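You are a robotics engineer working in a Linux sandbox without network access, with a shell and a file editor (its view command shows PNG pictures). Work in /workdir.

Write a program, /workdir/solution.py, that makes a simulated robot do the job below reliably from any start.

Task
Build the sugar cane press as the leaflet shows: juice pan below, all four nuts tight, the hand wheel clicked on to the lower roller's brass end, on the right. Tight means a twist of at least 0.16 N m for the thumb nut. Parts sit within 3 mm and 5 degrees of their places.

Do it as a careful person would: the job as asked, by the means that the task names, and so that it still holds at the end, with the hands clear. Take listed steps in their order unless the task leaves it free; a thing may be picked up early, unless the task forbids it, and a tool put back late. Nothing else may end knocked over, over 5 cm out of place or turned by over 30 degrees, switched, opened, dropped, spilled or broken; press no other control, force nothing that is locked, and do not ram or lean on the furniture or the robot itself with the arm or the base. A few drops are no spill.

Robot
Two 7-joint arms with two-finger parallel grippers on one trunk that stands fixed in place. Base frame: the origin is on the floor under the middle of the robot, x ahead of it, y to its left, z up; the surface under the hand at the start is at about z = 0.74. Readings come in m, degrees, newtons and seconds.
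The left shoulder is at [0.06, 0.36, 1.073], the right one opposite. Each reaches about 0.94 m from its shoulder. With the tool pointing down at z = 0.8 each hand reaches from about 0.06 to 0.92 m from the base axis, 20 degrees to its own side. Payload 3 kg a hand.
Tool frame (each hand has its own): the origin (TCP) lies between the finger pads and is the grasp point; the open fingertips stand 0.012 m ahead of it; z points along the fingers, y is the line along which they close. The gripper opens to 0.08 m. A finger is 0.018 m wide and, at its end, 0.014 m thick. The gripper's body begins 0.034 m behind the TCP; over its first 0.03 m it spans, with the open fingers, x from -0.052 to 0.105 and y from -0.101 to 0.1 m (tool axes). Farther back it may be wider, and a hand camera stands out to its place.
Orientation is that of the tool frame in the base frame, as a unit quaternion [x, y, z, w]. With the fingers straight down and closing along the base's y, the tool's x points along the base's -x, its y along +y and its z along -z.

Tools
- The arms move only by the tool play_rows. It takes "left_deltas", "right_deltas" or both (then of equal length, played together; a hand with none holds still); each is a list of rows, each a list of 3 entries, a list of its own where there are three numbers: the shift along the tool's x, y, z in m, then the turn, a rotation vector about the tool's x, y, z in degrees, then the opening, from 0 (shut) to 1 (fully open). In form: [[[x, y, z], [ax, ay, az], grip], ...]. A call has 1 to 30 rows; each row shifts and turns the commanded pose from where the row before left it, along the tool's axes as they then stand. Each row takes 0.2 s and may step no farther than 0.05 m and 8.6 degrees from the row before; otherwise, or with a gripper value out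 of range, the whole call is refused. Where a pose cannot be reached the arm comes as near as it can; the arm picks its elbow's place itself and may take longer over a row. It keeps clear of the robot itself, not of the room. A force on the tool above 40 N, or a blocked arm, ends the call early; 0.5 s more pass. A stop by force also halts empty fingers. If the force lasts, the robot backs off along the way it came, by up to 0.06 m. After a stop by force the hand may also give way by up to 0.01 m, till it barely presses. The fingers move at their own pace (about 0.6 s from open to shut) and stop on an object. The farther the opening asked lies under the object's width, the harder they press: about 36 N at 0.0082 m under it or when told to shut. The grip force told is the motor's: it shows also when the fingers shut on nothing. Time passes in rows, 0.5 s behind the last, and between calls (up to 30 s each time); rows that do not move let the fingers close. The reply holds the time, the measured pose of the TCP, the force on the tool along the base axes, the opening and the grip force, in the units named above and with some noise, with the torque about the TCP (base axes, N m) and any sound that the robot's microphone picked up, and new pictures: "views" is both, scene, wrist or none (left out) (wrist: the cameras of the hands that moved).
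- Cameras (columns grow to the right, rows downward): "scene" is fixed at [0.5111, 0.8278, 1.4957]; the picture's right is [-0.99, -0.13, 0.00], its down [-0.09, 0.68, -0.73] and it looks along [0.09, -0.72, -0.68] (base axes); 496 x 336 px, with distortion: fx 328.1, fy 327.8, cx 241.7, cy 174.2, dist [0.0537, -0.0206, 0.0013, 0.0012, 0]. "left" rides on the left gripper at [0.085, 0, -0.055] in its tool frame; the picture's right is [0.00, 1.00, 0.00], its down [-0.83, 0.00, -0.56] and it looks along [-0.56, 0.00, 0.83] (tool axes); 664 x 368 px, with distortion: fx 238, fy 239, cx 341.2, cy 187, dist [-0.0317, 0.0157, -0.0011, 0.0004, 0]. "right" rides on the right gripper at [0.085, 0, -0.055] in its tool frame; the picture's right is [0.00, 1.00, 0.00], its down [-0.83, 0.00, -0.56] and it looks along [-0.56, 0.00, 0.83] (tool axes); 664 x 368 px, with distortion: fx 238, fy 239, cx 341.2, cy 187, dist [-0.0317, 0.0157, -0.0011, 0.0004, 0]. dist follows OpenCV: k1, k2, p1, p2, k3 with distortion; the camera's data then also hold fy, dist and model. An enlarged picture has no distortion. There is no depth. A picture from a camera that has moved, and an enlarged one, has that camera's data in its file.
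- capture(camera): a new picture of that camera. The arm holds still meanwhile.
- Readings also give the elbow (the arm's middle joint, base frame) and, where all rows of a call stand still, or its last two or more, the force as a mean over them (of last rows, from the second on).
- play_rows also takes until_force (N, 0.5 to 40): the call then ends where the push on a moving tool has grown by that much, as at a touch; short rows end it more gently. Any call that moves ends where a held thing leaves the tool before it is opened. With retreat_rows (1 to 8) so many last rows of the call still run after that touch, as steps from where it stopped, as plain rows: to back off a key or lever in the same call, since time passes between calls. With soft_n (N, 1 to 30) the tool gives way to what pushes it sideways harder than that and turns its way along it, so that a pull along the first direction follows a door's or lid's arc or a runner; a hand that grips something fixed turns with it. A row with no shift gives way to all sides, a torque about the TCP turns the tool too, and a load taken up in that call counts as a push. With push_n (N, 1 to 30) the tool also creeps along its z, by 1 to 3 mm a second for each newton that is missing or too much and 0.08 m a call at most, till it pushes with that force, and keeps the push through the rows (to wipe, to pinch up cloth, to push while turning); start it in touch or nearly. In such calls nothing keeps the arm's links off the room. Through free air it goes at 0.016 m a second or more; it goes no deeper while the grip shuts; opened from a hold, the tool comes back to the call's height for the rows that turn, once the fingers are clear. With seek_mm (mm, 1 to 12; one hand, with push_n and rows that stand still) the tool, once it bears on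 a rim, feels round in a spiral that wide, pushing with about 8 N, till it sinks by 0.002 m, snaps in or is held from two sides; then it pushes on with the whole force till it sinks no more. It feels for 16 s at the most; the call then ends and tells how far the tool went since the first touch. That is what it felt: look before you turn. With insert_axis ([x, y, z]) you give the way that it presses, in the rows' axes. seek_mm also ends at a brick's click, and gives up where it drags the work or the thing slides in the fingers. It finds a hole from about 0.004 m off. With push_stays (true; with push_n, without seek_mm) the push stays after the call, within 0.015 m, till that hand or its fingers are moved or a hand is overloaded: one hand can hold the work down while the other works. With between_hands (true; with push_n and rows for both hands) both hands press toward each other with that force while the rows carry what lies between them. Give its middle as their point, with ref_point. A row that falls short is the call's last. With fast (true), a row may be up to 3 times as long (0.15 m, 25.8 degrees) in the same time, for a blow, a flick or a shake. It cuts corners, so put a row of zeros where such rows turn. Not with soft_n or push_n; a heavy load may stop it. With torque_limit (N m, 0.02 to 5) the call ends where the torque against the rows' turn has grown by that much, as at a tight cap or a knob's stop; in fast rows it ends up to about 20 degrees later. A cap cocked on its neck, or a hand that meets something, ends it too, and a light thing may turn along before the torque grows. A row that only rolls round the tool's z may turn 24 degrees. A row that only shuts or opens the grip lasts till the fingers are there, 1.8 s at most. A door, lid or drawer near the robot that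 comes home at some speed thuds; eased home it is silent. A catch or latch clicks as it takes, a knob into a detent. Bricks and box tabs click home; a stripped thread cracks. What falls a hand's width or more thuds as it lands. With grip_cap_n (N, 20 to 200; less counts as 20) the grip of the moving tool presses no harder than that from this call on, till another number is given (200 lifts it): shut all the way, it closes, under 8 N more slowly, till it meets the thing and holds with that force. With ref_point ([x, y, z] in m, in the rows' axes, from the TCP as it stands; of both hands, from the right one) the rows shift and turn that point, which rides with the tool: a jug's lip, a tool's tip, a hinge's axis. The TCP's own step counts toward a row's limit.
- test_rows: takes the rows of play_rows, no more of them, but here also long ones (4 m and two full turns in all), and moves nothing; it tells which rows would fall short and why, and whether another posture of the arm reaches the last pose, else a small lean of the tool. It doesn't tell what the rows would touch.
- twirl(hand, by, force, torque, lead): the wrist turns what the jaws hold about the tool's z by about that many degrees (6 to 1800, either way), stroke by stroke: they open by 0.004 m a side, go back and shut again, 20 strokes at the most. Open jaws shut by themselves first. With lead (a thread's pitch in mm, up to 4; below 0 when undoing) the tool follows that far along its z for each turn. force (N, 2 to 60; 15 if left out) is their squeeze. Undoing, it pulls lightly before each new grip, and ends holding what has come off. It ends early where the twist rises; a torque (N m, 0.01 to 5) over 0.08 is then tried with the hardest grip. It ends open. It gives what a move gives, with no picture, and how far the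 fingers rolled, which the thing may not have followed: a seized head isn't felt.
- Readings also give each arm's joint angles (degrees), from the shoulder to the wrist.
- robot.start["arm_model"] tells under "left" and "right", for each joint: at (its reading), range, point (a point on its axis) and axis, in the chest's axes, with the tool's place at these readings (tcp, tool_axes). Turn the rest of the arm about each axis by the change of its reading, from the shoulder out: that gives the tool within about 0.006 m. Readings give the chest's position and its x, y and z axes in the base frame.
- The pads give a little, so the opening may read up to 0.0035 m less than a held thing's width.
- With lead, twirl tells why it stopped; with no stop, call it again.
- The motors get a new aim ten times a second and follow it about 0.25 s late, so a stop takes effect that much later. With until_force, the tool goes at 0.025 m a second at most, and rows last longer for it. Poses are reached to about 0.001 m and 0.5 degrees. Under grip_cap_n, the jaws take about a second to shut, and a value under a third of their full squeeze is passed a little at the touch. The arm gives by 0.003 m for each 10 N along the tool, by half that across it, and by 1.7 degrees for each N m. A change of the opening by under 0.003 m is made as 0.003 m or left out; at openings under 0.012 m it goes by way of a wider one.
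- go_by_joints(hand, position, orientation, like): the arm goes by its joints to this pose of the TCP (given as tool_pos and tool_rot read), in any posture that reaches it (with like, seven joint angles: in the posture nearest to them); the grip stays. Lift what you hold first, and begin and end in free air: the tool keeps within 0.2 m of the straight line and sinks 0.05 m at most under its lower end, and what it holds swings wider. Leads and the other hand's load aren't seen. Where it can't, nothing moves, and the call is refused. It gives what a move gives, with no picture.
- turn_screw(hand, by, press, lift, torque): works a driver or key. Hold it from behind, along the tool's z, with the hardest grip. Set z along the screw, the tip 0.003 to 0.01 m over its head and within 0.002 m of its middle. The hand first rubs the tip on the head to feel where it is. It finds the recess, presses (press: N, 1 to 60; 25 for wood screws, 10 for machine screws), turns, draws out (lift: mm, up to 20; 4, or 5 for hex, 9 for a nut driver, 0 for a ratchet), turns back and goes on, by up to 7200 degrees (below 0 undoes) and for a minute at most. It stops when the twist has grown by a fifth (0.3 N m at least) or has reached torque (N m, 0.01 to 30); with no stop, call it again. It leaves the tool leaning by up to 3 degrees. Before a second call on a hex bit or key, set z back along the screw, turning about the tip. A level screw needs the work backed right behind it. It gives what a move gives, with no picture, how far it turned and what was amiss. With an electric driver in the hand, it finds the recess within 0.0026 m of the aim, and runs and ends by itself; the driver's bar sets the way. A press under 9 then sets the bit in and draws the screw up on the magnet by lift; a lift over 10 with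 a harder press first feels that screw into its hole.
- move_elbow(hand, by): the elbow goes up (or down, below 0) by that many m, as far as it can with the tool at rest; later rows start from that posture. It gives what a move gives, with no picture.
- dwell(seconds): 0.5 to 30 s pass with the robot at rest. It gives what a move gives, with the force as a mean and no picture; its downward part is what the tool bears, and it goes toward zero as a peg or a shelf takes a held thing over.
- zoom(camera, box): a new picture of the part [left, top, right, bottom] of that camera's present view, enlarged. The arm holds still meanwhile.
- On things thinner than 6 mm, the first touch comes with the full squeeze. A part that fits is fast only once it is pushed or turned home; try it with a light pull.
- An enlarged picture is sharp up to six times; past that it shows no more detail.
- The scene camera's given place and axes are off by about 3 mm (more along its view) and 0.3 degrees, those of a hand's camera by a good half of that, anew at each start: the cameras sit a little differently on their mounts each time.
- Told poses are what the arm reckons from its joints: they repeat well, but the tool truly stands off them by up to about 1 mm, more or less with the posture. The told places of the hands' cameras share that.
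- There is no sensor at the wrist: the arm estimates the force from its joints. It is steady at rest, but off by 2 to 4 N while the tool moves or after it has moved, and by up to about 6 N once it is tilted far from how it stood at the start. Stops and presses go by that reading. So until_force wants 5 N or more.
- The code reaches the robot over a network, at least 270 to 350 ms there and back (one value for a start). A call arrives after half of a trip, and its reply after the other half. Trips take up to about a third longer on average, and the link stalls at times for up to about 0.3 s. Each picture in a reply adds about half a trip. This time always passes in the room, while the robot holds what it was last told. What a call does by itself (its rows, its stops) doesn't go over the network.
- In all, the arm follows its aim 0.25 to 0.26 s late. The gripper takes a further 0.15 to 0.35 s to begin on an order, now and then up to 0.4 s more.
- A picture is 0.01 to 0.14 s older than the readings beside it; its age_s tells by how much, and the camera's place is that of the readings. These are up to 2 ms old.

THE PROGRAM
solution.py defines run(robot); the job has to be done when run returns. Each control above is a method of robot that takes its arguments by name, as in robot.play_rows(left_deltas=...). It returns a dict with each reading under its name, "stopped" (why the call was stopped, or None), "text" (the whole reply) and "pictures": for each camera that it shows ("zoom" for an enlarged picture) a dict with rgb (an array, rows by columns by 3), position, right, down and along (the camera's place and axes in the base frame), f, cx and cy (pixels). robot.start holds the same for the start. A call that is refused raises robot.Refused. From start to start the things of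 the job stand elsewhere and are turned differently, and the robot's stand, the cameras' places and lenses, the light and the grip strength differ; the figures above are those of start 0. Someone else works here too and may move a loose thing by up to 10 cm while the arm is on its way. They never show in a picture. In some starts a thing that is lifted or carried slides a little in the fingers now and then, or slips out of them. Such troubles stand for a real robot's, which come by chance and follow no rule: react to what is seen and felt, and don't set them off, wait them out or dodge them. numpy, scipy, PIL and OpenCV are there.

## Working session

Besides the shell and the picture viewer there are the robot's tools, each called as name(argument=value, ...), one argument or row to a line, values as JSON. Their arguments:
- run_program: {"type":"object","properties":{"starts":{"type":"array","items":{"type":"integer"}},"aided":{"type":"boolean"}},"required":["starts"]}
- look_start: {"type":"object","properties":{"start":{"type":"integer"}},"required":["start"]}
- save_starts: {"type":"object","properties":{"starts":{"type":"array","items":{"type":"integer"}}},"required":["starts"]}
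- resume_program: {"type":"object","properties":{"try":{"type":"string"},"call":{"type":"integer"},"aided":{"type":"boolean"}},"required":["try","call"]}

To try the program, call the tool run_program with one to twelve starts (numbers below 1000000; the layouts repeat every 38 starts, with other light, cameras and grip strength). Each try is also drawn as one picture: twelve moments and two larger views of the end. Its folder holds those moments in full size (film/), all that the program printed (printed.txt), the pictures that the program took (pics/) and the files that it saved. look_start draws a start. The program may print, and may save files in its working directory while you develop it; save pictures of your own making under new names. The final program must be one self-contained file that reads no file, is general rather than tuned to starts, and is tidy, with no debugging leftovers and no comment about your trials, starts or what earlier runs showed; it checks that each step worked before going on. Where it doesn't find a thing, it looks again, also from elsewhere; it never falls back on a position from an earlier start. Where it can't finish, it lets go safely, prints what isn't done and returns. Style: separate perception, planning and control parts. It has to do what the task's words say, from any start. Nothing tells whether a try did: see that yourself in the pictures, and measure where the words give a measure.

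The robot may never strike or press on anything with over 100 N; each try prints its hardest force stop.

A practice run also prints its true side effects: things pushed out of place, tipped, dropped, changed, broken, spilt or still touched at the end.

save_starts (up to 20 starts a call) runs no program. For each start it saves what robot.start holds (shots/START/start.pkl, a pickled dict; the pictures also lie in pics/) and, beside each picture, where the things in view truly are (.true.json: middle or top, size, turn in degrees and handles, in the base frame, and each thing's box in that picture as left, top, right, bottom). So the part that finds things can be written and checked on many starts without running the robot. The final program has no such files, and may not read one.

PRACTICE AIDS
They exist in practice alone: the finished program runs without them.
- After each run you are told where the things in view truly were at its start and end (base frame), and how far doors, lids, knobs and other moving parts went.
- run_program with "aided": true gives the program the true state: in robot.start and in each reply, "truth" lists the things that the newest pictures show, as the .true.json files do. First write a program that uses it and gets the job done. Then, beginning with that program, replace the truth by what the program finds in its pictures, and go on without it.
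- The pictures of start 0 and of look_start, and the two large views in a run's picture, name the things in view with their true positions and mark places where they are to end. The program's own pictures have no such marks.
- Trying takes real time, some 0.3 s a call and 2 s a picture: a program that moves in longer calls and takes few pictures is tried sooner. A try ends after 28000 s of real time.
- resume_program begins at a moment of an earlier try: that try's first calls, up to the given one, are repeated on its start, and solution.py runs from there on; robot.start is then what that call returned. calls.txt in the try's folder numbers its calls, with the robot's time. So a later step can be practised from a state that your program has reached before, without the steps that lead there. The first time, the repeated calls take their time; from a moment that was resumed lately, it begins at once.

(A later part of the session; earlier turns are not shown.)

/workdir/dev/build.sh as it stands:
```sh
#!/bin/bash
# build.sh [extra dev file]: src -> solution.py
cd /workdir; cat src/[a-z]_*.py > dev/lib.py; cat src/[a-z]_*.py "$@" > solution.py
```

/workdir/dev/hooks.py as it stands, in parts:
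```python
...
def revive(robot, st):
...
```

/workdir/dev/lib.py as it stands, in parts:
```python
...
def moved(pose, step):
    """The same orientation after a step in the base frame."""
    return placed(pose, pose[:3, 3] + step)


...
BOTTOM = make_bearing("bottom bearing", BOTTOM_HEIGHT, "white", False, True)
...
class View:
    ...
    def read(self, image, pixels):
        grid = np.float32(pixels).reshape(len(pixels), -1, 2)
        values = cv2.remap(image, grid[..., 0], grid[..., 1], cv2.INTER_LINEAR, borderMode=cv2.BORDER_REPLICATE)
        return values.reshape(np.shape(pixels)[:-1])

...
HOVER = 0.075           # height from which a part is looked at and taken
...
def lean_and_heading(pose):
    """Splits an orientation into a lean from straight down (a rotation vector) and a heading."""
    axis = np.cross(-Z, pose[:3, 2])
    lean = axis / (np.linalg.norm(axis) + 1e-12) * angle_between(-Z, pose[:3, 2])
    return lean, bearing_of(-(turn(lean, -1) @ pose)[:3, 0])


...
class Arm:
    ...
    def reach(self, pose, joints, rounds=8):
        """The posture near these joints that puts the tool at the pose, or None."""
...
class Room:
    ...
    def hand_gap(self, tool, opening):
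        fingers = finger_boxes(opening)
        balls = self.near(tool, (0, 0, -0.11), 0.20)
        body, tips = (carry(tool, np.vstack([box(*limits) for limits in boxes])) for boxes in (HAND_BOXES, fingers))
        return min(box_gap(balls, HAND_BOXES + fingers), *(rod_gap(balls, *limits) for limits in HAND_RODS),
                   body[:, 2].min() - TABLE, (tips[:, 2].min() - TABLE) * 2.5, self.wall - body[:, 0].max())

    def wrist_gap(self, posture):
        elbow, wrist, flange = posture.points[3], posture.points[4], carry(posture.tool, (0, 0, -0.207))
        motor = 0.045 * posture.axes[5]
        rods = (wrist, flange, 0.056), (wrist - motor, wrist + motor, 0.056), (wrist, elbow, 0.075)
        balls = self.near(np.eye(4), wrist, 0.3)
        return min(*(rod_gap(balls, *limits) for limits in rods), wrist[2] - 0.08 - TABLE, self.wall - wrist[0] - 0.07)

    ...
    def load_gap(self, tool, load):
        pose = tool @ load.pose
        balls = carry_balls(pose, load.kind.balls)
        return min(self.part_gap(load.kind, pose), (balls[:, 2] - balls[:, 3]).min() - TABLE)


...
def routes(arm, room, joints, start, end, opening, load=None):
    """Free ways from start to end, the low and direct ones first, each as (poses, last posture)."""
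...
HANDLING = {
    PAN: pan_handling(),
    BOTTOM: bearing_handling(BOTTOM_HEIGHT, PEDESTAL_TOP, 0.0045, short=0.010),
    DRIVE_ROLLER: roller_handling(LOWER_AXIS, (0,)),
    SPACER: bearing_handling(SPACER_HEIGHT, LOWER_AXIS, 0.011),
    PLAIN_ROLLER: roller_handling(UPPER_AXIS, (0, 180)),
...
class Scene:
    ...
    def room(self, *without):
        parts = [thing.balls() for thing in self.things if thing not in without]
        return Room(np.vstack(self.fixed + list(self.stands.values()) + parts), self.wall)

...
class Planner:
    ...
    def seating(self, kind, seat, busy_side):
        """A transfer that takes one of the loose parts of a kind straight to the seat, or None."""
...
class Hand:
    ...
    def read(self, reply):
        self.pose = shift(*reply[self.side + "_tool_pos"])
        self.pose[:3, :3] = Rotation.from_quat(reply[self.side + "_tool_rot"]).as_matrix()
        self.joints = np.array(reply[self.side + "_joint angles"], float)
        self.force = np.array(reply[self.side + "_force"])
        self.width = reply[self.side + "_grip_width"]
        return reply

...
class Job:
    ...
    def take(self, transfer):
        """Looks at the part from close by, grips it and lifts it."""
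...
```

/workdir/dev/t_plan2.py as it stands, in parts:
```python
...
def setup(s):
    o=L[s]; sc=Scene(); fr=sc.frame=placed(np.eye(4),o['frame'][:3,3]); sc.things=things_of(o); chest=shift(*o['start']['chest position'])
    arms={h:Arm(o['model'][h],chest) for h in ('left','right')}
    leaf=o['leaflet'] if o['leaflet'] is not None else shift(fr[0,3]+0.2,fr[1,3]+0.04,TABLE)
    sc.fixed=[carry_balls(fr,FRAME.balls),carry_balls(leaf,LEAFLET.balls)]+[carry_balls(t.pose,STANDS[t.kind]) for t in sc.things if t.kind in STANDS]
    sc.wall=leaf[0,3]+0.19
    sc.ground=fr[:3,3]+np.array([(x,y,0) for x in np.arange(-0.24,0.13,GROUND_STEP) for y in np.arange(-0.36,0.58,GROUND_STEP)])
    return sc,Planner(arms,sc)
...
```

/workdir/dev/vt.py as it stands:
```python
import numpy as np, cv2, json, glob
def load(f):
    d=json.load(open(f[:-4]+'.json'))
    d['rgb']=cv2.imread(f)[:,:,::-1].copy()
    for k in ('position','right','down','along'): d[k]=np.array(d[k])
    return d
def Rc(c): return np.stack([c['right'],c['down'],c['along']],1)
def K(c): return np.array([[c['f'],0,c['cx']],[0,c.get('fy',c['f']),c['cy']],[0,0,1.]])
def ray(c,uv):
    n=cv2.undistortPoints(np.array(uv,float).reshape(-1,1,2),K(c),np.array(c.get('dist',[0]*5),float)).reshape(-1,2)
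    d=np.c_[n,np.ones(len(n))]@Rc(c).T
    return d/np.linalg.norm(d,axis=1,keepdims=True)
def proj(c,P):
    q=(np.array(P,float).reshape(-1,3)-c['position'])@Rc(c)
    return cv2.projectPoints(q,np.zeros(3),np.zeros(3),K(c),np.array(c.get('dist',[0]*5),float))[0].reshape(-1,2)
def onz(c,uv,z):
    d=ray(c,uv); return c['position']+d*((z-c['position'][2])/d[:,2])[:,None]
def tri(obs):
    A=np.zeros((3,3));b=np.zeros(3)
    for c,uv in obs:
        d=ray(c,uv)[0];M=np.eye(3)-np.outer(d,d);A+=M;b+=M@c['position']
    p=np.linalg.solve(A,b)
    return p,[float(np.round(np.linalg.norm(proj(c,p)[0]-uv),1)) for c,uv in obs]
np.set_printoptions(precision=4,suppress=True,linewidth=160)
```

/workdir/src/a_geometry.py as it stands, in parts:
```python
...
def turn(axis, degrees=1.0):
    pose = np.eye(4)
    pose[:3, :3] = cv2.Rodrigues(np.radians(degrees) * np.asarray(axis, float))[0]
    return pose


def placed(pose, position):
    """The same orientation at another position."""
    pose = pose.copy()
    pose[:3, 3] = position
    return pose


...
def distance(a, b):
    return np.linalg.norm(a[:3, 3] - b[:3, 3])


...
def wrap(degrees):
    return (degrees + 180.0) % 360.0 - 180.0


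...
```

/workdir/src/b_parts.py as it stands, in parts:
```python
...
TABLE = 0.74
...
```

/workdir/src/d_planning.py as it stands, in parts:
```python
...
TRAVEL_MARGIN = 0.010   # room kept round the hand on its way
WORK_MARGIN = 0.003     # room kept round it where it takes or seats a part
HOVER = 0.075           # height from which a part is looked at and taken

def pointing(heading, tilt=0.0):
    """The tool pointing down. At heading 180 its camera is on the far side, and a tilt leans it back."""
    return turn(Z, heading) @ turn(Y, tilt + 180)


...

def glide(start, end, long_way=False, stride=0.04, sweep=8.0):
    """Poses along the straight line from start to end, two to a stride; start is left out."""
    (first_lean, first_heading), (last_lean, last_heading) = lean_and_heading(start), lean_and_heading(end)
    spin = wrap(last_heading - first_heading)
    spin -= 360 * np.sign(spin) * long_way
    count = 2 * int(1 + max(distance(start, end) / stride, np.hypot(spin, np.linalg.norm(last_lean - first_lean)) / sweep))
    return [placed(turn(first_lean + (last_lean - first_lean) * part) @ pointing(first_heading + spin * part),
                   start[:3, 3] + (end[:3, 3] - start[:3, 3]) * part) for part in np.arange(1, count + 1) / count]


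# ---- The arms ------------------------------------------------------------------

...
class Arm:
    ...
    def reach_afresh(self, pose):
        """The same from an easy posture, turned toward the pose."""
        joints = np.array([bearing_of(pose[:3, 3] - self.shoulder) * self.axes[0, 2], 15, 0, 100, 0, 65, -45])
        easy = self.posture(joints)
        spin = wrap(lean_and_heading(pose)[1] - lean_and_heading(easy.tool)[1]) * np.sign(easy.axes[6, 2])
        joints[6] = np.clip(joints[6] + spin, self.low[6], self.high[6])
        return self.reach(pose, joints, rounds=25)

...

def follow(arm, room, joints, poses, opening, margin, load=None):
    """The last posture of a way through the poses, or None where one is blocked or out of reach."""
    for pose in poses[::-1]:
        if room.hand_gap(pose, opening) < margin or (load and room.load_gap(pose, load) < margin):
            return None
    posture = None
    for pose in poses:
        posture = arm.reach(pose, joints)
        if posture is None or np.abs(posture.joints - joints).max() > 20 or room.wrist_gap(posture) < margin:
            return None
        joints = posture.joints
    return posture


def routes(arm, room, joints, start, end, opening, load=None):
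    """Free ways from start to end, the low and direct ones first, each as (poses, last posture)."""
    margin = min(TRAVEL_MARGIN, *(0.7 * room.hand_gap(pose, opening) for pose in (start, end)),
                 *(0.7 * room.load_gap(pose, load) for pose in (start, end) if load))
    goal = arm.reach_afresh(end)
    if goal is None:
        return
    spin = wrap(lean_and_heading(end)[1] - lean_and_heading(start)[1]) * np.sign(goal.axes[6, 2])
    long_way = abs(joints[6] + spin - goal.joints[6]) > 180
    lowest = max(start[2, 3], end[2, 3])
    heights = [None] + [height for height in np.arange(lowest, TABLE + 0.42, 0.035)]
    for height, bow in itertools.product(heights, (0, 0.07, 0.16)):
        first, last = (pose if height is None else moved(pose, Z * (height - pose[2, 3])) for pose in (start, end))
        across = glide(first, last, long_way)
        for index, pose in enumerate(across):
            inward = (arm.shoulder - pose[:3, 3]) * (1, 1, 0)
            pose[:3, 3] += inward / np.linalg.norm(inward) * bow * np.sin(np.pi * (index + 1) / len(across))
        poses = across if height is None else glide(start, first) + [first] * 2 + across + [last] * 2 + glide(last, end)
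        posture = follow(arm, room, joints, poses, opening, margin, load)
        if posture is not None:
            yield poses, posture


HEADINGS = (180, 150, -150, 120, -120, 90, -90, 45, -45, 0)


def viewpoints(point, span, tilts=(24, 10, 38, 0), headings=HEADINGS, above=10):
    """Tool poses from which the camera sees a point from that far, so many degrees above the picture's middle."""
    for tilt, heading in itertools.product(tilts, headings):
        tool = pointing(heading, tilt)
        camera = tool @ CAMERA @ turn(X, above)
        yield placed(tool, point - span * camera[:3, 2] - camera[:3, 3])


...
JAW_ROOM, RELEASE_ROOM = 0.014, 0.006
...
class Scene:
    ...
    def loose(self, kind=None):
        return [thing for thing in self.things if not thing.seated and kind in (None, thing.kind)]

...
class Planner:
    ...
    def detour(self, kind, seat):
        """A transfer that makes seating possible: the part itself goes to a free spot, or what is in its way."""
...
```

```bash
cd /workdir; cat dev/hooks.py dev/resume.sh dev/t_plan.py dev/t_plan2.py dev/t_why.py dev/dt.py; cat /tmp/x.py; ls runs runs/011_start0; tail -30 runs/011_start0/log.txt
```

```text
# ======================= DEV HOOKS =======================
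import pickle, base64, time, copy
np.set_printoptions(precision=4, suppress=True, linewidth=200)
def P6(pose): return f"{np.round(pose[:3,3]*1e3,1)}mm {np.round(rotation_vector(pose),2)}deg"
def draw(view, solids, pose, name):
    im = view.rgb.copy()
    for V, *_ in solids:
        h = cv2.convexHull(np.clip(view.project(carry(pose, V))[0], -2e4, 2e4).astype(np.float32))
        cv2.polylines(im, [np.round(h * 16).astype(np.int32)], True, (255, 0, 255), 1, cv2.LINE_AA, 4)
    cv2.imwrite(name + '.jpg', im[..., ::-1])
_vi = View.__init__
def _view_init(self, picture, *a):
    _vi(self, picture, *a); self.rgb = picture['rgb']; self.args = a; self.n = Spy.n
View.__init__ = _view_init
class Spy:
    n = 0
    def __init__(s, robot): s.robot = robot; s.start = robot.start; s.log = open('log.txt', 'a'); s.truth = {}; s.last = None
    def __getattr__(s, name):
        f = getattr(s.robot, name)
        def call(**k):
            r = f(**k); s.last = r
            Spy.n += 1
            if name in ('test_rows', 'zoom') and 'short' not in r['text']: return r
            h = 'left' if ('left_deltas' in k or 'left' in (k.get('hand'), k.get('camera'))) else 'right'
            opts = {a: b for a, b in k.items() if 'deltas' not in a}
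            extra = {a: b for a, b in r.items() if not a.startswith(('left_', 'right_', 'chest')) and a not in ('text', 'pictures', 'truth', 'clock', 'stopped') and 'joints allow' not in a}
            print(Spy.n, r.get('clock'), name, h, len(k.get(h + '_deltas', [])), opts, r.get(h + '_tool_pos'), 'F', r.get(h + '_force'), 'M', r.get(h + '_moment'), 'w', r.get(h + '_grip_width'), r.get(h + '_grip_force'),
                  'J', r.get(h + '_joint angles'), r.get('stopped') or '', extra or '', file=s.log, flush=True)
            return r
        return call
KINDS = {k.name: k for k in LOOSE_KINDS}
def dump(job, name):
    st = dict(frame=job.scene.frame, wall=job.scene.wall, fixed=[np.float32(f) for f in job.scene.fixed], ground=np.float32(job.scene.ground), busy=job.busy, leaflet=job.leaflet, n=Spy.n,
              things=[(t.kind.name, t.pose, t.sureness, t.seated) for t in job.scene.things], stands={k.name: np.float32(b) for k, b in job.scene.stands.items()}, arms=job.planner.arms and {s: a.__dict__ for s, a in job.planner.arms.items()},
              hands={s: {**{k: v for k, v in h.__dict__.items() if k not in ('robot', 'arm', 'load', 'lens')}, 'lens': {k: v for k, v in h.lens.items() if k != 'rgb'},
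                         'load': h.load and (h.load.kind.name, h.load.pose)} for s, h in job.hands.items()})
    pickle.dump(st, open(f'state_{Spy.n:03d}_{name}.pkl', 'wb'))
def revive(robot, st):
    job = Job.__new__(Job); job.scene = sc = Scene(); arms = {}
    for s, d in st['arms'].items(): arms[s] = Arm.__new__(Arm); arms[s].__dict__.update(d)
    sc.frame, sc.wall, sc.fixed, sc.ground = st['frame'], st['wall'], [np.float64(f) for f in st['fixed']], np.float64(st['ground'])
    sc.things = [Thing(KINDS[k], *a) for k, *a in st['things']]; sc.stands = {KINDS[k]: np.float64(b) for k, b in st['stands'].items()}
    job.planner = Planner(arms, sc); job.busy, job.leaflet = st['busy'], st['leaflet']; job.hands = {}; Spy.n = st['n']
    for s, d in st['hands'].items():
        h = job.hands[s] = Hand.__new__(Hand); h.__dict__.update(d); h.robot, h.arm = robot, arms[s]
        h.lens = {**d['lens'], 'rgb': np.zeros((368, 664, 3), np.uint8)}
        h.load = d['load'] and Load(KINDS[d['load'][0]], d['load'][1])
    return job
def say(*a): print(Spy.n, *a); print('#', *a, file=open('log.txt', 'a'))
def note(*a): print('#', Spy.n, *a, file=open('log.txt', 'a'))
def wrapm(cls, name, after=None, before=None):
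    f = getattr(cls, name) if isinstance(cls, type) else cls[name]
    def g(*a, **k):
        b = before(*a, **k) if before else None
        r = f(*a, **k)
        if after: after(r, b, *a, **k)
        return r
    if isinstance(cls, type): setattr(cls, name, g)
    else: cls[name] = g
LAST = {}
def watch(job):
    def after_fit(r, b, views, solids, *a, **k): LAST['fit'] = (views, solids, r)
    wrapm(globals(), 'fit', after_fit)
    def after_inspect(r, old, job, hand):
        v, solids, res = LAST['fit']; draw(v[0], solids, res.pose, f'held_{Spy.n:03d}')
        d = placed(hand.load.pose @ inverse(old), hand.load.pose[:3, 3] - old[:3, 3])
        note('held', hand.load.kind.name, P6(d), {k: round(x, 2) for k, x in res.agreement.items()}, hand.width)
    wrapm(Job, 'inspect_load', after_inspect, lambda job, hand: hand.load.pose.copy())
    def after_cal(r, b, job, hand): note('cal', hand.side, P6(hand.correction), P6(hand.frame), LAST['fit'][2].agreement)
    wrapm(Job, 'calibrate', after_cal)
    def after_survey(r, b, job):
        note('survey', [(t.kind.name[:3], *np.round(t.position[:2], 3).tolist(), round(t.sureness, 2)) for t in job.scene.things], 'leaflet', job.leaflet is not None and P6(job.leaflet)); dump(job, 'survey')
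    wrapm(Job, 'survey', after_survey)
    wrapm(Job, 'install', lambda r, b, job, kind, seat: (note('installed', kind.name, 'cpu', round(time.process_time())), dump(job, kind.name[:3])))
    wrapm(Job, 'take', before=lambda job, t: note('take', t.side, t.thing.kind.name, t.thing.position, 'to', t.put.part[:3, 3], round(t.take.cost, 1), round(t.put.cost, 1)))
    wrapm(Job, 'lower', lambda r, b, job, hand, tool, *a: note('lowered', hand.load.kind.name, np.round((hand.pose - tool)[:3, 3] * 1e3, 1)))
#!/bin/bash
# resume.sh state.pkl  < body of run(robot) using job, robot
cd /workdir
{ cat dev/hooks.py; python - "$1" <<'PY'
import sys,base64,zlib
print("import zlib\nSTATE="+repr(base64.b64encode(zlib.compress(open(sys.argv[1],'rb').read())).decode()))
print("def run(robot):\n    robot=Spy(robot); job=revive(robot,pickle.loads(zlib.decompress(base64.b64decode(STATE)))); watch(job)\n    L,R=job.hands['left'],job.hands['right']")
PY
sed 's/^/    /'; } > /tmp/y.py
dev/build.sh /tmp/y.py; python -c "import solution"; ls -la solution.py
from dt import *
import pickle
L=pickle.load(open('/workdir/dev/layouts.pkl','rb'))
KN={k.name:k for k in LOOSE_KINDS}
def things_of(o):
    out=[]
    for t in o['truth']:
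        k=KN.get(t['name'])
        if k is None: continue
        yaw=t['yaw']
        if k in BEARINGS or k is PAN: yaw+=90
        if k in ROLLERS: yaw=wrap(yaw+180)
        if k is WHEEL: yaw-=90
        p=placed(turn(Z,yaw),t['centre'])
        if k is DRIVE_ROLLER: p=p@shift(y=0.013)
        out.append(Thing(k,p))
    return out
if __name__=='__main__':
  for s in map(int,sys.argv[1:]) if sys.argv[1:] else L:
    o=L[s]; fr=o['frame']; things=things_of(o); chest=shift(*o['start']['chest position'])
    arms={h:Arm(o['model'][h],chest) for h in ('left','right')}
    leaf=shift(fr[0,3]+0.135+(0.06 if s==34 else 0.03),fr[1,3]+0.04,TABLE)
    fixed=[carry_balls(fr,FRAME.balls),carry_balls(leaf,LEAFLET.balls)]+[carry_balls(t.pose,STANDS[t.kind]) for t in things if t.kind in STANDS]
    line=f'{s:2d} '; t0=time.time()
    for k,H in HANDLING.items():
        for seat in H.seats:
            best=None
            for t in things:
                if t.kind is not k or t.seated: continue
                room=Room(np.vstack(fixed+[u.balls() for u in things if u is not t]),leaf[0,3]+0.19)
                for h,arm in arms.items():
                    for g in H.grips:
                        a=stances(arm,room,H,t.pose,g,H.width+JAW_ROOM,Z*HOVER)
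                        b=a and stances(arm,room,H,moved(fr@seat,Z*0.012*(k is BOTTOM)),g,H.width+RELEASE_ROOM,H.entry)
                        if b and (best is None or a[0].cost+b[0].cost<best[0]): best=(a[0].cost+b[0].cost,h,t)
            if best is None:
                t=next(t for t in things if t.kind is k and not t.seated); line+=f'{k.name[:3].upper()}:---- '
            else: t=best[2]; line+=f'{k.name[:3]}:{best[1][0]}{best[0]:.1f} '
            t.pose=fr@seat; t.seated=True
    print(line,round(time.time()-t0))
from t_plan import *
def setup(s):
    o=L[s]; sc=Scene(); fr=sc.frame=placed(np.eye(4),o['frame'][:3,3]); sc.things=things_of(o); chest=shift(*o['start']['chest position'])
    arms={h:Arm(o['model'][h],chest) for h in ('left','right')}
    leaf=o['leaflet'] if o['leaflet'] is not None else shift(fr[0,3]+0.2,fr[1,3]+0.04,TABLE)
    sc.fixed=[carry_balls(fr,FRAME.balls),carry_balls(leaf,LEAFLET.balls)]+[carry_balls(t.pose,STANDS[t.kind]) for t in sc.things if t.kind in STANDS]
    sc.wall=leaf[0,3]+0.19
    sc.ground=fr[:3,3]+np.array([(x,y,0) for x in np.arange(-0.24,0.13,GROUND_STEP) for y in np.arange(-0.36,0.58,GROUND_STEP)])
    return sc,Planner(arms,sc)
if __name__=='__main__':
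  for s in map(int,sys.argv[1:]) if sys.argv[1:] else L:
    sc,P=setup(s); line=f'{s:2d} '; t0=time.time(); side=None
    for k,H in HANDLING.items():
        for seat in H.seats:
            for i in range(4):
                tr=P.seating(k,seat,side)
                if tr: break
                d=P.detour(k,seat)
                if not d: break
                line+=f'[{d.thing.kind.name[:3]}>{d.side[0]}]'; d.thing.pose=d.put.part
            if tr is None: t=sc.loose(k)[0]; line+=f'{k.name[:3].upper()}:---- '
            else: t=tr.thing; side=tr.side; line+=f'{k.name[:3]}:{side[0]}{tr.take.cost:.1f}+{tr.put.cost:.1f} '
            t.pose=sc.frame@seat; t.seated=True
    print(line,round(time.time()-t0),flush=True)
from t_plan import *
def setup(s):
    o=L[s]; fr=o['frame']; things=things_of(o); chest=shift(*o['start']['chest position'])
    arms={h:Arm(o['model'][h],chest) for h in ('left','right')}
    leaf=shift(fr[0,3]+0.135+(0.06 if s==34 else 0.03),fr[1,3]+0.04,TABLE)
    fixed=[carry_balls(fr,FRAME.balls),carry_balls(leaf,LEAFLET.balls)]+[carry_balls(t.pose,STANDS[t.kind]) for t in things if t.kind in STANDS]
    return fr,things,arms,fixed,leaf
def why(arm,room,tool,op):
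    p=arm.reach_afresh(tool); return 'gap %.4f'%room.hand_gap(tool,op), None if p is None else (p.joints.round(0),round(room.wrist_gap(p),3))
if __name__=='__main__':
  for s in (0,1,3):
    fr,things,arms,fixed,leaf=setup(s); print(s,fr[:3,3])
    for k,H in HANDLING.items():
        for seat in H.seats:
            t=next(t for t in things if t.kind is k and not t.seated)
            room=Room(np.vstack(fixed+[u.balls() for u in things if u is not t]),leaf[0,3]+0.19)
            if k is WHEEL and s<3:
                for g in H.grips:
                    print(' pick',why(arms['right'],room,t.pose@g,0.027))
                    for a in (-50,-60,-70,-80): print('  seat',a,why(arms['right'],room,fr@seat@turn(Y,a)@g,0.019))
            if (k is PLAIN_ROLLER and s==0) or (k is PAN and s==3):
                print(k.name,t.position)
                for g in H.grips:
                    for sy in (H.symmetries[0:7:2] if k is not PAN else H.symmetries): print('  pick',why(arms['left' if k is not PAN else 'right'],room,t.pose@sy@g,H.width+JAW_ROOM))
                    print('  seat',why(arms['left'],room,fr@seat@g,H.width+0.006))
            t.pose=fr@seat; t.seated=True
from lib import *
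import vt, json, glob, time, sys
np.set_printoptions(precision=4,suppress=True,linewidth=170)
def draw(view,solids,pose,im,col=(255,0,255)):
    for V,*_ in solids:
        uv,d=view.project(carry(pose,V)); h=cv2.convexHull(np.clip(uv,-2e4,2e4).astype(np.float32))
        cv2.polylines(im,[np.round(h*16).astype(np.int32)],True,col,1,cv2.LINE_AA,4)
    return im
def save(ims,cols=3,f='/tmp/m.png'):
    ims=list(ims); h=max(i.shape[0] for i in ims); w=max(i.shape[1] for i in ims); M=np.zeros(((len(ims)+cols-1)//cols*h,cols*w,3),np.uint8)
    for k,i in enumerate(ims): M[k//cols*h:k//cols*h+i.shape[0],k%cols*w:k%cols*w+i.shape[1]]=i
    cv2.imwrite(f,M[...,::-1])
def truth_of(start):
    T={}
    for c in ('scene','left','right'):
        for t in json.load(open(f'/workdir/shots/{start%38}/pics/000_{c}.true.json'))['things']: T[t['name'],tuple(t['centre'])]=t
    return list(T.values())
def P6(pose): return f"{np.round(pose[:3,3]*1e3,1)}mm {np.round(rotation_vector(pose),2)}deg"
def pics(run): return [vt.load(f) for f in sorted(glob.glob(f'/workdir/runs/{run}/pics/*zoom.png'))]
def run(robot):
    robot=Spy(robot); job=Job(robot); watch(job)
    job.survey()
    for kind in list(HANDLING)[:6]:
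        for seat in HANDLING[kind].seats: job.install(kind,seat)
    job.install(NUT,HANDLING[NUT].seats[0]); hand=job.hands[job.busy]; hand.view()
    for by in (720,1800,1800):
        r=hand.twirl(by=by,lead=1.25,torque=0.22); say(r['text'][-900:]); hand.view()
        if r['stopped']: break
    dump(job,'twirled')
runs:
002_start1
004_start8
005_start8
006_start8
007_start8
008_start40
008_start43
008_start48
008_start53
008_start66
008_start72
009_start0
010_start0
011_start0
011_start21
011_start9

runs/011_start0:
calls.txt
film
film.png
held_053.jpg
held_070.jpg
log.txt
pics
printed.txt
solution.py
state_043_survey.pkl
state_057_jui.pkl
state_077_bot.pkl
49 89.0 play_rows right 1 {} [0.6644, -0.2821, 0.7618] F [1.0, 1.3, -1.6] M [-0.15, 0.06, -0.03] w 0.0027 35.8 J [12.2, 39.4, -4.7, 111.9, 6.1, 28.8, -83.4]  
50 90.7 play_rows right 4 {} [0.6634, -0.2821, 0.8363] F [0.8, -0.7, -3.5] M [0.11, 0.24, -0.11] w 0.0027 36.1 J [12.5, 30.0, -5.2, 114.2, 4.4, 36.2, -82.4]  
52 95.1 play_rows right 16 {} [0.6345, 0.04, 0.9614] F [1.8, -0.7, -3.2] M [0.02, 0.4, -0.09] w 0.0027 36.4 J [33.2, 32.5, 2.1, 88.7, -1.5, 58.6, -54.3]  
# 53 held juice pan [ 2.4  0.2 -0.2]mm [-0.37 -0.33  0.1 ]deg {'grey': 0.36} 0.0027
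54 97.9 play_rows right 7 {} [0.6348, 0.0429, 0.8353] F [0.3, 0.2, -1.2] M [-0.16, 0.05, -0.01] w 0.0027 36.2 J [34.5, 43.4, 0.7, 90.1, -1.7, 46.1, -53.8]  
55 101.7 play_rows right 15 {'until_force': 7.0} [0.6344, 0.0422, 0.7738] F [2.2, -0.3, -0.7] M [-0.04, 0.3, -0.13] w 0.0027 36.2 J [34.3, 50.1, 1.0, 88.4, -2.2, 41.1, -53.4] stopped in row 15 (right hand): the force on the tool changed by as much as was asked; the commanded pose now lies on the row's line, as far along as the tool got {'stopped in row 15 (right hand)': "the force on the tool changed by as much as was asked; the commanded pose now lies on the row's line, as far along as the tool got"}
# 55 lowered juice pan [-0.1 -0.7  3.1]
56 103.1 play_rows right 1 {} [0.6344, 0.0422, 0.7738] F [1.8, -0.1, -0.5] M [-0.06, 0.21, -0.07] w 0.0096 0.1 J [34.3, 50.1, 1.0, 88.4, -2.2, 41.1, -53.4]  
57 105.5 play_rows right 7 {} [0.6349, 0.0423, 0.9635] F [0.4, -0.6, -2.7] M [-0.06, 0.17, -0.26] w 0.0096 0.1 J [33.0, 32.6, 2.6, 88.1, -2.4, 58.9, -53.5]  
# 57 installed juice pan cpu 14
# 57 take left bottom bearing [0.5311 0.3414 0.751 ] to [ 0.708  -0.0214  0.8188] 2.1 3.0
59 110.7 play_rows right 16 {} [0.3903, -0.5099, 1.0939] F [0.1, 1.3, -1.8] M [-0.22, -0.01, -0.16] w 0.0096 0.0 J [1.6, -37.3, -22.9, 147.6, -14.8, 68.2, -56.5]  
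61 115.6 play_rows left 19 {} [0.5265, 0.3744, 0.8326] F [-2.0, -2.1, 5.6] M [0.49, -0.25, -0.19] w 0.0335 0.1 J [-35.9, 19.9, 23.0, 137.0, 54.6, 44.6, 37.3]  
63 117.4 play_rows left 2 {} [0.5256, 0.3746, 0.8023] F [-1.8, -1.7, 4.6] M [0.4, -0.15, -0.02] w 0.0335 0.0 J [-35.5, 24.9, 22.6, 135.8, 55.7, 41.6, 34.1]  
64 120.1 play_rows left 9 {'until_force': 7.0} [0.5257, 0.3739, 0.7565] F [-2.5, -1.0, 6.0] M [0.52, -0.18, 0.01] w 0.0335 0.1 J [-34.7, 32.6, 22.1, 132.9, 57.1, 37.5, 30.0]  
65 121.5 play_rows left 1 {} [0.5258, 0.374, 0.7567] F [-2.4, -0.9, 6.2] M [0.52, -0.17, 0.02] w 0.0197 36.3 J [-34.7, 32.6, 22.1, 132.9, 57.1, 37.5, 30.0]  
66 123.1 play_rows left 4 {} [0.5256, 0.3741, 0.832] F [-3.4, -1.6, 3.4] M [0.5, -0.35, 0.19] w 0.0197 35.8 J [-35.1, 19.7, 22.2, 137.2, 55.0, 44.7, 36.9]  
68 130.7 play_rows left 30 {} [0.625, 0.1116, 0.9955] F [-0.5, -1.3, 2.0] M [0.16, -0.19, -0.08] w 0.0197 36.0 J [4.6, 9.3, 17.6, 133.5, -11.1, 3.9, -55.1]  
69 134.3 play_rows left 14 {} [0.6737, -0.0225, 0.9623] F [0.5, -2.8, 1.2] M [0.2, 0.2, -0.01] w 0.0197 36.3 J [27.1, 27.8, 5.4, 104.9, -72.4, 24.2, -86.3]  
# 70 held bottom bearing [ 1.5  0.1 -1.9]mm [ 0.11  0.17 -0.05]deg {'hole': 0.97, 'white': 0.74} 0.0197
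71 136.3 play_rows left 3 {} [0.6742, -0.0204, 0.9475] F [0.1, -0.7, 2.8] M [-0.17, 0.2, -0.04] w 0.0197 36.4 J [27.2, 29.2, 5.1, 104.5, -73.0, 24.0, -85.8]  
72 138.3 play_rows left 23 {'until_force': 7.0} [0.6737, -0.0209, 0.9286] F [-0.1, -1.3, 1.4] M [0.07, 0.09, -0.17] w 0.0197 36.4 J [28.0, 31.1, 4.1, 104.0, -75.7, 23.3, -82.7] stopped in row 6 (left hand): the force on the tool changed by as much as was asked; the commanded pose now lies on the row's line, as far along as the tool got {'stopped in row 6 (left hand)': "the force on the tool changed by as much as was asked; the commanded pose now lies on the row's line, as far along as the tool got"}
73 139.5 play_rows left 2 {} [0.6743, -0.0206, 0.9472] F [-0.2, -3.2, 0.1] M [0.34, -0.1, -0.13] w 0.0197 35.8 J [27.2, 29.2, 5.1, 104.5, -72.9, 24.1, -85.8]  
74 140.9 play_rows left 3 {} [0.6746, -0.0202, 0.9476] F [-0.3, -2.7, -0.3] M [0.16, -0.07, -0.22] w 0.0197 36.1 J [26.9, 29.2, 5.0, 104.7, -73.4, 23.1, -85.6]  
75 146.3 play_rows left 23 {'until_force': 7.0} [0.6735, -0.021, 0.8336] F [0.5, -2.8, 3.6] M [0.14, 0.16, -0.05] w 0.0197 36.9 J [31.0, 42.0, -0.2, 98.7, -88.7, 19.8, -67.6]  
# 75 lowered bottom bearing [-0.6 -0.4  9.5]
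76 148.1 play_rows left 1 {} [0.6734, -0.021, 0.8336] F [0.5, -2.8, 4.1] M [0.14, 0.14, -0.04] w 0.0267 0.1 J [31.0, 42.0, -0.2, 98.7, -88.7, 19.8, -67.7]  
77 150.0 play_rows left 5 {} [0.6736, -0.0197, 0.968] F [0.8, -0.8, 0.9] M [0.04, 0.03, -0.14] w 0.0267 0.1 J [26.2, 27.0, 6.2, 105.4, -70.3, 24.1, -89.0]  
# 77 installed bottom bearing cpu 16
# 77 take left bottom bearing [0.6092 0.4676 0.751 ] to [0.7082 0.1026 0.8187] 2.1 3.0
```

```bash
cd /workdir/dev; export OMP_NUM_THREADS=1; cat > st.py <<'E'
from dt import *
import lib, pickle
src=open('/workdir/dev/hooks.py').read()
exec(src[src.index('class Spy'):src.index('def say')])
def load(f): return revive(None,pickle.load(open('/workdir/runs/'+f,'rb')))
def follow_why(arm, room, joints, poses, opening, margin, load=None):
    for i,pose in enumerate(poses):
        g=room.hand_gap(pose, opening)
        if g < margin: return f'hand {i}/{len(poses)} {g:.4f}'
        if load and room.load_gap(pose, load) < margin: return f'load {i}/{len(poses)}'
    for i,pose in enumerate(poses):
        p = arm.reach(pose, joints)
        if p is None: return f'reach {i}/{len(poses)} {joints.round()}'
        if np.abs(p.joints - joints).max() > 20: return f'jump {i}/{len(poses)} {joints.round()} {p.joints.round()}'
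        if room.wrist_gap(p) < margin: return f'wrist {i}/{len(poses)}'
        joints = p.joints
    return 'ok'
E
cat > /tmp/t.py <<'E'
import sys; sys.path.insert(0,'/workdir/dev')
from st import *
f0=lib.follow
for f in ('011_start0/state_077_bot.pkl',)+tuple(x[14:] for x in sorted(glob.glob('/workdir/runs/011_start21/state*bot*'))):
    job=load(f); lib.follow=f0
    tr=job.planner.seating(BOTTOM,HANDLING[BOTTOM].seats[1],job.busy); h=job.hands[tr.side]
    print(f,h.joints,tr.take.outer.joints.round(),tr.put.outer.joints.round(), lean_and_heading(h.aim),lean_and_heading(tr.take.tool))
    def fw(*a):
        print('  ',follow_why(*a)); return f0(*a)
    lib.follow=fw
    print(next(routes(h.arm,job.scene.room(),h.joints,h.aim,moved(tr.take.tool,Z*HOVER),0.034),[None])[0] is not None)
E
python /tmp/t.py 2>&1 | cut -c1-200; python -c "
import pickle; L=pickle.load(open('layouts.pkl','rb')); m=L[0]['model']['left']
for k,v in m.items(): print(k,v)"
```

```text
011_start0/state_077_bot.pkl [ 26.2  27.    6.2 105.4 -70.3  24.1 -89. ] [-43.  25.  23. 130.  74.  31.  44.] [  66.   28.  -49.  123.  -40.   -3. -111.] (array([ -0.4237, -42.9089,   0.    ]), np.flo
   hand 4/28 0.0099
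   reach 11/28 [  -8.   15.   20.  126. -154.   -1.  -34.]
   reach 9/28 [  11.    5.    5.  137. -151.    2.  -28.]
   reach 28/42 [-101.   58.   82.  139.  -59.   21. -198.]
   reach 17/42 [ -40.   10.   47.  127. -152.   -9.  -44.]
   jump 13/42 [  16.   -1.   -5.  140. -128.   -3.  -55.] [  20.   -3.   -8.  139. -149.   -5.  -35.]
   reach 26/44 [ -99.   43.   87.  142.  -43.   13. -199.]
   jump 14/44 [   8.    1.    1.  142.  -63.   -6. -123.] [  30.   -2.  -19.  149.  -31.   -8. -155.]
   reach 20/44 [   0.  -12.  -15.  154. -104.  -23. -110.]
   jump 17/48 [ -13.    3.   29.  138.   -6.   -0. -177.] [ -22.    2.   40.  138.   18.    0. -200.]
   reach 20/48 [  49.  -15.  -37.  154.    4.   -1. -197.]
   reach 19/48 [  34.  -29.  -32.  166.  -43.    2. -159.]
   reach 20/52 [   2.   -2.   16.  137.   19.    6. -200.]
   reach 22/52 [  38.  -18.  -26.  153.    4.    5. -197.]
   reach 21/52 [  32.  -35.  -26.  165.  -29.    9. -169.]
   reach 22/54 [  10.   -6.    7.  135.   14.   11. -195.]
   reach 25/54 [  34.  -24.  -25.  151.    5.   12. -201.]
   reach 29/54 [  37.  -48.  -41.  162.  -20.   23. -198.]
   reach 25/58 [  14.  -10.    1.  134.   16.   17. -200.]
   reach 27/58 [  30.  -26.  -20.  148.    5.   18. -200.]
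   reach 31/58 [  34.  -50.  -36.  159.  -15.   29. -200.]
False
011_start21/state_104_bot.pkl [ -4.3  15.9  30.4 123.6 -89.7  22.7 -77. ] [-48.  20.  20. 136.  69.  32.  45.] [ 11.  58.   2.  43.   6. 116.  13.] (array([ -0.1901, -43.254 ,   0.    ]), np.float64(1
   hand 4/26 0.0098
   reach 8/26 [ -23.    6.   31.  136. -150.    1.  -37.]
   reach 6/26 [ -14.   -2.   25.  143. -142.    2.  -37.]
   reach 22/40 [ -67.   18.   47.  125. -138.  -24.  -90.]
   reach 12/40 [ -18.    0.   23.  136. -135.   -6.  -51.]
   reach 11/40 [  -4.   -8.   13.  145. -145.   -4.  -36.]
   jump 12/42 [ -21.    0.   25.  143.  -59.   -5. -128.] [  31.   -2.  -22.  150.  -17.   -7. -168.]
   reach 24/42 [  52.  -50.  -79.  156.  -50.   21. -198.]
   reach 16/42 [ -21.  -22.    3.  162. -108.  -24. -101.]
   reach 16/46 [  26.   -9.  -14.  150.   12.   -1. -196.]
   reach 23/46 [  40.  -38.  -55.  162.  -25.   14. -201.]
   reach 13/46 [  12.  -25.   -4.  165.  -40.    0. -143.]
   reach 19/50 [  22.  -14.  -13.  149.   13.    7. -201.]
   reach 23/50 [  30.  -36.  -36.  162.  -12.   15. -200.]
   reach 15/50 [  15.  -31.   -3.  165.  -23.    7. -157.]
   reach 21/52 [  17.  -18.   -8.  147.   10.   13. -198.]
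   reach 24/52 [  24.  -37.  -25.  160.   -4.   19. -200.]
   reach 18/52 [  17.  -40.   -5.  165.  -13.   16. -169.]
   reach 23/56 [  14.  -21.   -5.  144.   10.   18. -197.]
   reach 25/56 [  20.  -38.  -17.  156.    0.   24. -198.]
   reach 22/56 [  17.  -52.   -8.  166.   -7.   27. -181.]
False
at [12.85, 5.72, 7.35, 107.88, -0.83, 66.41, 20.51]
range [[-164.0, 164.0], [-99.0, 99.0], [-164.0, 164.0], [6.0, 174.0], [-164.0, 164.0], [-33.0, 179.0], [-209.0, 119.0]]
point [[0.06, 0.36, 0.0], [0.06, 0.36, 0.0], [0.0907, 0.353, 0.3144], [0.1677, 0.3246, 0.3063], [0.5288, 0.1909, 0.2284], [0.5288, 0.1909, 0.2284], [0.6113, 0.1601, 0.1215]]
axis [[0.0, 0.0, -1.0], [0.2224, 0.9749, 0.0], [-0.0972, 0.0222, -0.995], [0.3448, 0.9386, -0.0128], [-0.8587, 0.3208, 0.3996], [0.3502, 0.9367, 0.0005], [-0.0007, -0.0003, 1.0]]
slides [False, False, False, False, False, False, False]
tcp [0.6113, 0.1602, 0.0215]
tool_axes [[-1.0, -0.0002, -0.0007], [-0.0002, 1.0, 0.0003], [0.0007, 0.0003, -1.0]]
```

```bash
cd /workdir; python - <<'E'
import re
p='src/d_planning.py'; s=open(p).read()
a=s.index('def glide('); b=s.index('# ---- The arms')
s=s[:a]+'''def glide(start, end, stride=0.04, sweep=8.0):
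    """Poses along the straight line from start to end, two to a stride; start is left out."""
    (first_lean, first_heading), (last_lean, last_heading) = lean_and_heading(start), lean_and_heading(end)
    spin = wrap(last_heading - first_heading)
    count = 2 * int(1 + max(distance(start, end) / stride, np.hypot(spin, np.linalg.norm(last_lean - first_lean)) / sweep))
    return [placed(turn(first_lean + (last_lean - first_lean) * part) @ pointing(first_heading + spin * part),
                   start[:3, 3] + (end[:3, 3] - start[:3, 3]) * part) for part in np.arange(1, count + 1) / count]


'''+s[b:]
a=s.index('def routes('); b=s.index('HEADINGS = ')
s=s[:a]+'''def routes(arm, room, joints, start, end, opening, load=None):
    """Free ways from start to end, the low and direct ones first, each as (poses, last posture).

    A way may rise first, may bow toward the shoulder and may stand the tool upright in its middle.
    """
    margin = min(TRAVEL_MARGIN, *(0.7 * room.hand_gap(pose, opening) for pose in (start, end)),
                 *(0.7 * room.load_gap(pose, load) for pose in (start, end) if load))
    goal = arm.reach_afresh(end)
    if goal is None:
        return
    (first_lean, first_heading), (last_lean, last_heading) = lean_and_heading(start), lean_and_heading(end)
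    spin = wrap(last_heading - first_heading)
    if abs(joints[6] + spin * np.sign(goal.axes[6, 2]) - goal.joints[6]) > 180:
        spin -= 360 * np.sign(spin)
    least_bend = min(WRIST_BEND, joints[5] - 3, goal.joints[5] - 3)
    rises = [0.0] + list(np.arange(max(start[2, 3], end[2, 3]), TABLE + 0.42, 0.035))
    for height, bow, kept in itertools.product(rises, (0, 0.07, 0.16), (1, 0.5, 0)):
        first, last = (moved(pose, Z * max(height - pose[2, 3], 0)) for pose in (start, end))
        corners = [start, first, last, end]
        for part in (2 / 3, 1 / 3):
            place = first[:3, 3] + (last - first)[:3, 3] * part
            inward = (arm.shoulder - place) * (1, 1, 0)
            lean = turn(first_lean + (last_lean - first_lean) * part, kept)
            corners.insert(2, placed(lean @ pointing(first_heading + spin * part), place + inward / np.linalg.norm(inward) * bow))
        legs = [glide(a, b) for a, b in zip(corners, corners[1:])]
        rise, sink = (leg + leg[-1:] * 2 if distance(a, b) else [] for leg, a, b in ((legs[0], start, first), (legs[4], last, end)))
        poses = rise + legs[1] + legs[2] + legs[3] + [last] * 2 * bool(sink) + sink[:-2]
        posture = follow(arm, room, joints, poses, opening, margin, load, least_bend)
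        if posture is not None:
            yield poses, posture


'''+s[b:]
s=s.replace('''def follow(arm, room, joints, poses, opening, margin, load=None):
    """The last posture of a way through the poses, or None where one is blocked or out of reach."""''','''def follow(arm, room, joints, poses, opening, margin, load, least_bend):
    """The last posture of a way through the poses, or None where one is blocked or out of reach."""''')
s=s.replace('''        if posture is None or np.abs(posture.joints - joints).max() > 20 or room.wrist_gap(posture) < margin:
''','''        if (posture is None or np.abs(posture.joints - joints).max() > 20 or posture.joints[5] < least_bend
                or room.wrist_gap(posture) < margin):
''')
s=s.replace('''HOVER = 0.075 ''','''WRIST_BEND = 14         # a straighter wrist than this swings about
HOVER = 0.075 ''')
open(p,'w').write(s)
E
dev/build.sh; cd dev; cat > t_plan3.py <<'E'
# chained offline planner test
from t_plan2 import *
def parkpose(arm):
    side=np.sign(arm.shoulder[1]); return placed(pointing(-side*45),arm.shoulder+(0.33,side*0.15,0.02))
class Sim:
    def __init__(s,sc,P):
        s.sc,s.P=sc,P; s.post={h:a.reach_afresh(parkpose(a)) for h,a in P.arms.items()}; s.busy=None; s.bad=''
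    def go(s,side,pose,op,load=None,without=(),tag=''):
        arm=s.P.arms[side]; p=s.post[side]
        r=next(routes(arm,s.sc.room(*without),p.joints,p.tool,pose,op,load),None)
        if r is None: s.bad+='!'+tag; s.post[side]=arm.reach_afresh(pose)
        else: s.post[side]=r[1]
    def line(s,side,step,tag):
        arm=s.P.arms[side]; p=s.post[side]; t=p.tool
        for pose in glide(t,moved(t,step))+glide(moved(t,step),t):
            q=arm.reach(pose,p.joints)
            if q is None or np.abs(q.joints-p.joints).max()>25: s.bad+='!'+tag; return
            p=q
        s.post[side]=p
    def do(s,tr,entry):
        s.bad=''; H=HANDLING[tr.thing.kind]
        if s.busy and s.busy!=tr.side: s.go(s.busy,parkpose(s.P.arms[s.busy]),0.04,tag='P')
        s.busy=tr.side
        s.go(tr.side,moved(tr.take.tool,Z*HOVER),H.width+JAW_ROOM,tag='A'); s.line(tr.side,-Z*HOVER,'a')
        s.go(tr.side,moved(tr.put.tool,entry),H.width,tr.load,(tr.thing,),tag='B'); s.line(tr.side,-entry,'b')
        return s.bad
if __name__=='__main__':
  for s in map(int,sys.argv[1:]) if sys.argv[1:] else L:
    sc,P=setup(s); line=f'{s:2d} '; t0=time.time(); S=Sim(sc,P)
    for k,H in HANDLING.items():
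        for seat in H.seats:
            for i in range(4):
                tr=P.seating(k,seat,S.busy)
                if tr: break
                d=P.detour(k,seat)
                if not d: break
                line+=f'[{d.thing.kind.name[:3]}>{d.side[0]}{S.do(d,Z*HOVER)}]'; d.thing.pose=d.put.part
            if tr is None: t=sc.loose(k)[0]; line+=f'{k.name[:3].upper()}:---- '
            else: t=tr.thing; line+=f'{k.name[:2]}:{tr.side[0]}{tr.take.cost+tr.put.cost:.0f}{S.do(tr,H.entry)} '
            t.pose=sc.frame@seat; t.seated=True
    print(line,round(time.time()-t0),flush=True)
E
export OMP_NUM_THREADS=1; (python t_plan3.py $(seq 0 2 37) > /tmp/p0.txt & python t_plan3.py $(seq 1 2 37) > /tmp/p1.txt; wait); sort -n /tmp/p0.txt /tmp/p1.txt
```

```text
 0 ju:r1 bo:l5 bo:l5!A dr:l2 sp:l4 sp:r4 pl:l2 cl:l4 cl:l4 th:r2 th:l2 th:l2 th:r2 ha:r4  20
 1 ju:r2 bo:l4 [cla>l]bo:l5 dr:l3 sp:l4 SPA:---- pl:l2 cl:l3 CLA:---- th:l2 th:l2 th:l2 th:l3 ha:l4  20
 2 ju:r1 bo:l5 [dri>l]bo:l5 dr:l1 sp:l4 sp:l6 pl:l2 cl:r4 cl:r4 th:r2 th:l2 th:l2 th:l2 HAN:----  21
 3 [spa>l]ju:r1 bo:l5 bo:l5 dr:l2 sp:l4 sp:l5 pl:l2 cl:l4 cl:l5 th:l2 th:l2 th:l2 th:l2 ha:r4  20
 4 ju:r1 bo:l6 [spa>l]bo:l6 [dri>l]dr:l1 sp:l4 sp:l4 pl:l2 cl:r4 CLA:---- th:r2 th:l2 th:l2 th:r2 ha:l4!B  21
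 5 ju:r1 [bot>l]bo:l6 [spa>l]bo:l5 dr:l3 sp:l4 sp:l4 PLA:---- cl:l3 CLA:---- th:r3 th:l3 th:r2 th:r3 HAN:----  19
 6 ju:l2 bo:l4 [spa>r][cla>l]bo:l4 dr:l2 sp:l3 SPA:---- pl:l2 cl:l3 CLA:---- th:l2 th:l2 th:l2 th:r2 ha:l4  19
 7 ju:r1 bo:l5 [dri>l]bo:l6 dr:l1 sp:r4 sp:r4 pl:l2 cl:r3 cl:r3 th:r2 th:l2 th:l2 THU:---- ha:l5  18
 8 ju:r2 bo:l4 bo:l4 dr:l2 sp:l3 sp:r3 pl:l2 cl:r3 CLA:---- th:r2 th:l2 th:l2 th:l3 ha:l4  15
 9 ju:r1 BOT:---- bo:l5 dr:l2 [spa>l]sp:l4 SPA:---- pl:l2 cl:r4 cl:r3 th:r2 th:l2 th:l2 th:l2 ha:r4  16
10 JUI:---- [bot>l]bo:l6 [bot>l]bo:l6 dr:l3 sp:r4 sp:l4 PLA:---- cl:l4 [cla>l]cl:l5 THU:---- th:l3 th:l2 th:l3 ha:r5  22
11 ju:r2 bo:r5 BOT:---- dr:l2 sp:l4 SPA:---- [pla>l]pl:l1 cl:r4 cl:r4 th:l2 th:l2 th:l2 th:r3 ha:r4  15
12 ju:r1 [bot>r]bo:l5 BOT:---- dr:l2 sp:l4 SPA:---- pl:l2 cl:l4 cl:l5 th:l2 th:l2 th:l2 th:l2 ha:l5  19
13 ju:r2!a bo:l5 bo:l5 dr:l2 sp:l4 sp:l5 pl:l2 cl:l4 CLA:---- th:l2 th:l2 th:l2 th:l2 ha:r3  15
14 ju:r2 bo:l5 [cla>l]bo:l5 dr:l2 sp:l4 sp:r4 pl:l2 cl:l3 cl:r4 th:r2 th:l2 th:r3 th:r3 ha:l5  10
15 ju:r1 bo:l5 [spa>r][dri>l]bo:l5 dr:l2 sp:r4 sp:r4 [pla>l]pl:l1 cl:l4 cl:l4 th:l2 th:l2 th:l2 th:l2 ha:l4  21
16 ju:r2 [bot>l]bo:l5 [spa>l][spa>l]BOT:---- dr:l2 sp:r4 sp:l4 pl:l2 cl:r3 cl:r4 th:r2 th:l2 th:l2 th:l3 ha:l3  16
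17 ju:r2 bo:l5!A BOT:---- dr:l2 sp:l4 SPA:---- pl:l2 cl:l3 CLA:---- th:l2 th:l2 th:l2 th:r2 ha:l4  11
18 ju:r2 bo:l5 [spa>l][spa>r][spa>r][spa>r]BOT:---- dr:l4 sp:l3 sp:l4 [pla>l]pl:l1 cl:l3 cl:l4 th:r2 THU:---- th:r2 th:r2 HAN:----  27
19 ju:r2 [bot>l][bot>l][bot>l][bot>l]BOT:---- [bot>r]bo:r5 dr:l2 sp:l3 sp:l4 pl:l2 cl:r3 cl:r3 th:r2 th:l2 th:r3 th:r4 ha:l4  15
20 ju:r1 [spa>l]bo:l4 BOT:---- dr:l3 sp:l3 sp:l4 pl:l2 cl:l3 cl:r4 th:r2 th:r2 th:r2 THU:---- HAN:----  20
21 ju:r2 bo:l5 [dri>l]bo:l5 dr:l1 sp:r4 sp:l5 pl:l2 cl:r4 cl:l4 th:l2 th:l2 th:l2 THU:---- ha:l4  25
22 ju:r1 bo:r6 BOT:---- dr:l2 sp:r4 sp:l5 pl:l2 cl:l4 CLA:---- th:l2 th:l2 th:l2 th:l2 ha:l4  16
23 ju:r2 [bot>l]bo:l6!B [bot>l!b]bo:l4 dr:l3 sp:l4 [spa>l]sp:l3 pl:l2 cl:r3 cl:r3 th:r2 th:l2 th:l2 th:l2 ha:l3  23
24 ju:r2 [bot>l]bo:l6!B [spa>l]bo:l5 dr:l2 sp:r4 sp:l5 pl:l2 [cla>l]cl:l4!B CLA:---- th:l2 th:l2 th:l2 th:l2 ha:l3  28
25 ju:r1 bo:l4 bo:l5 dr:l4 sp:l4 sp:r5 pl:l3 cl:l3 cl:r4 th:r2 THU:---- th:r2 th:r2 ha:l8!a  17
26 ju:r1 [bot>l]bo:l6 [cla>r!b]bo:r5 dr:l2 sp:l4 sp:r4 pl:l2 cl:l4 cl:l4 th:l2 th:l2 th:l2 th:r2 ha:r3  24
27 ju:r2 bo:l4 [cla>l]bo:l5 dr:l2 sp:r5 sp:r4 pl:l2 cl:l3 cl:l4 th:r2 th:l2 th:l2 th:r3 HAN:----  31
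28 ju:r2 bo:l5 [cla>l][cla>r][cla>l][cla>l]BOT:---- dr:l2 sp:l4 sp:l4 pl:l2 cl:l3 cl:l3 th:l2 th:l2 th:l2 th:l2 ha:r3  31
29 ju:r1 bo:l5 bo:l5 dr:l2 sp:r5 [spa>l!A]sp:r4 pl:l2 cl:r4 cl:r3 th:r2 th:r2 th:l2 th:r3 ha:r4  26
30 ju:r2 bo:l6!A [spa>l][dri>l]bo:l5 dr:l1 sp:l4 sp:l4 pl:l2 cl:l4 CLA:---- th:l2 th:l2 th:l2 th:r3 ha:r5!B  30
31 ju:r1 bo:l5 bo:l5 dr:l2 sp:l4 sp:l4 pl:l2 cl:r4 cl:r4 th:r2 th:l2 th:r2 th:r3 ha:r4  20
32 ju:r2 bo:r5 bo:l5 dr:l2 sp:l4 sp:l4 pl:l2 cl:r4 CLA:---- th:l2 th:l2 th:l2 th:l2 ha:l4  20
33 [spa>r]ju:r2 bo:l5 bo:l5 dr:l2 sp:l4 sp:r4 pl:l2 cl:l3 cl:r4 th:r2 th:l2 th:r2 th:r3 ha:r4  20
34 ju:r2 bo:l5 BOT:---- dr:l3 sp:l4 sp:l5 pl:l3 cl:r4 CLA:---- th:r3 th:l3 th:r2 th:r3 HAN:----  12
35 ju:r2 bo:l5 [cla>r][dri>l]bo:l6 dr:l1 sp:l4 sp:r4 pl:l2 cl:l3 CLA:---- th:l2 th:l2 th:l2 th:r3 ha:r4!B  36
36 ju:r2 bo:l5 [dri>l]bo:l6 dr:l1 sp:l4 sp:r3 pl:l2 cl:r4 cl:r4!A th:l2 th:l3 th:r2 th:l3 ha:r4!A  17
37 ju:r2 [bot>l]bo:l6!B [dri>l]bo:l5 dr:l1 sp:l4 sp:l5 pl:l2 cl:r4 cl:l4 th:l2 th:l2 th:r2 THU:---- ha:r5  19
```

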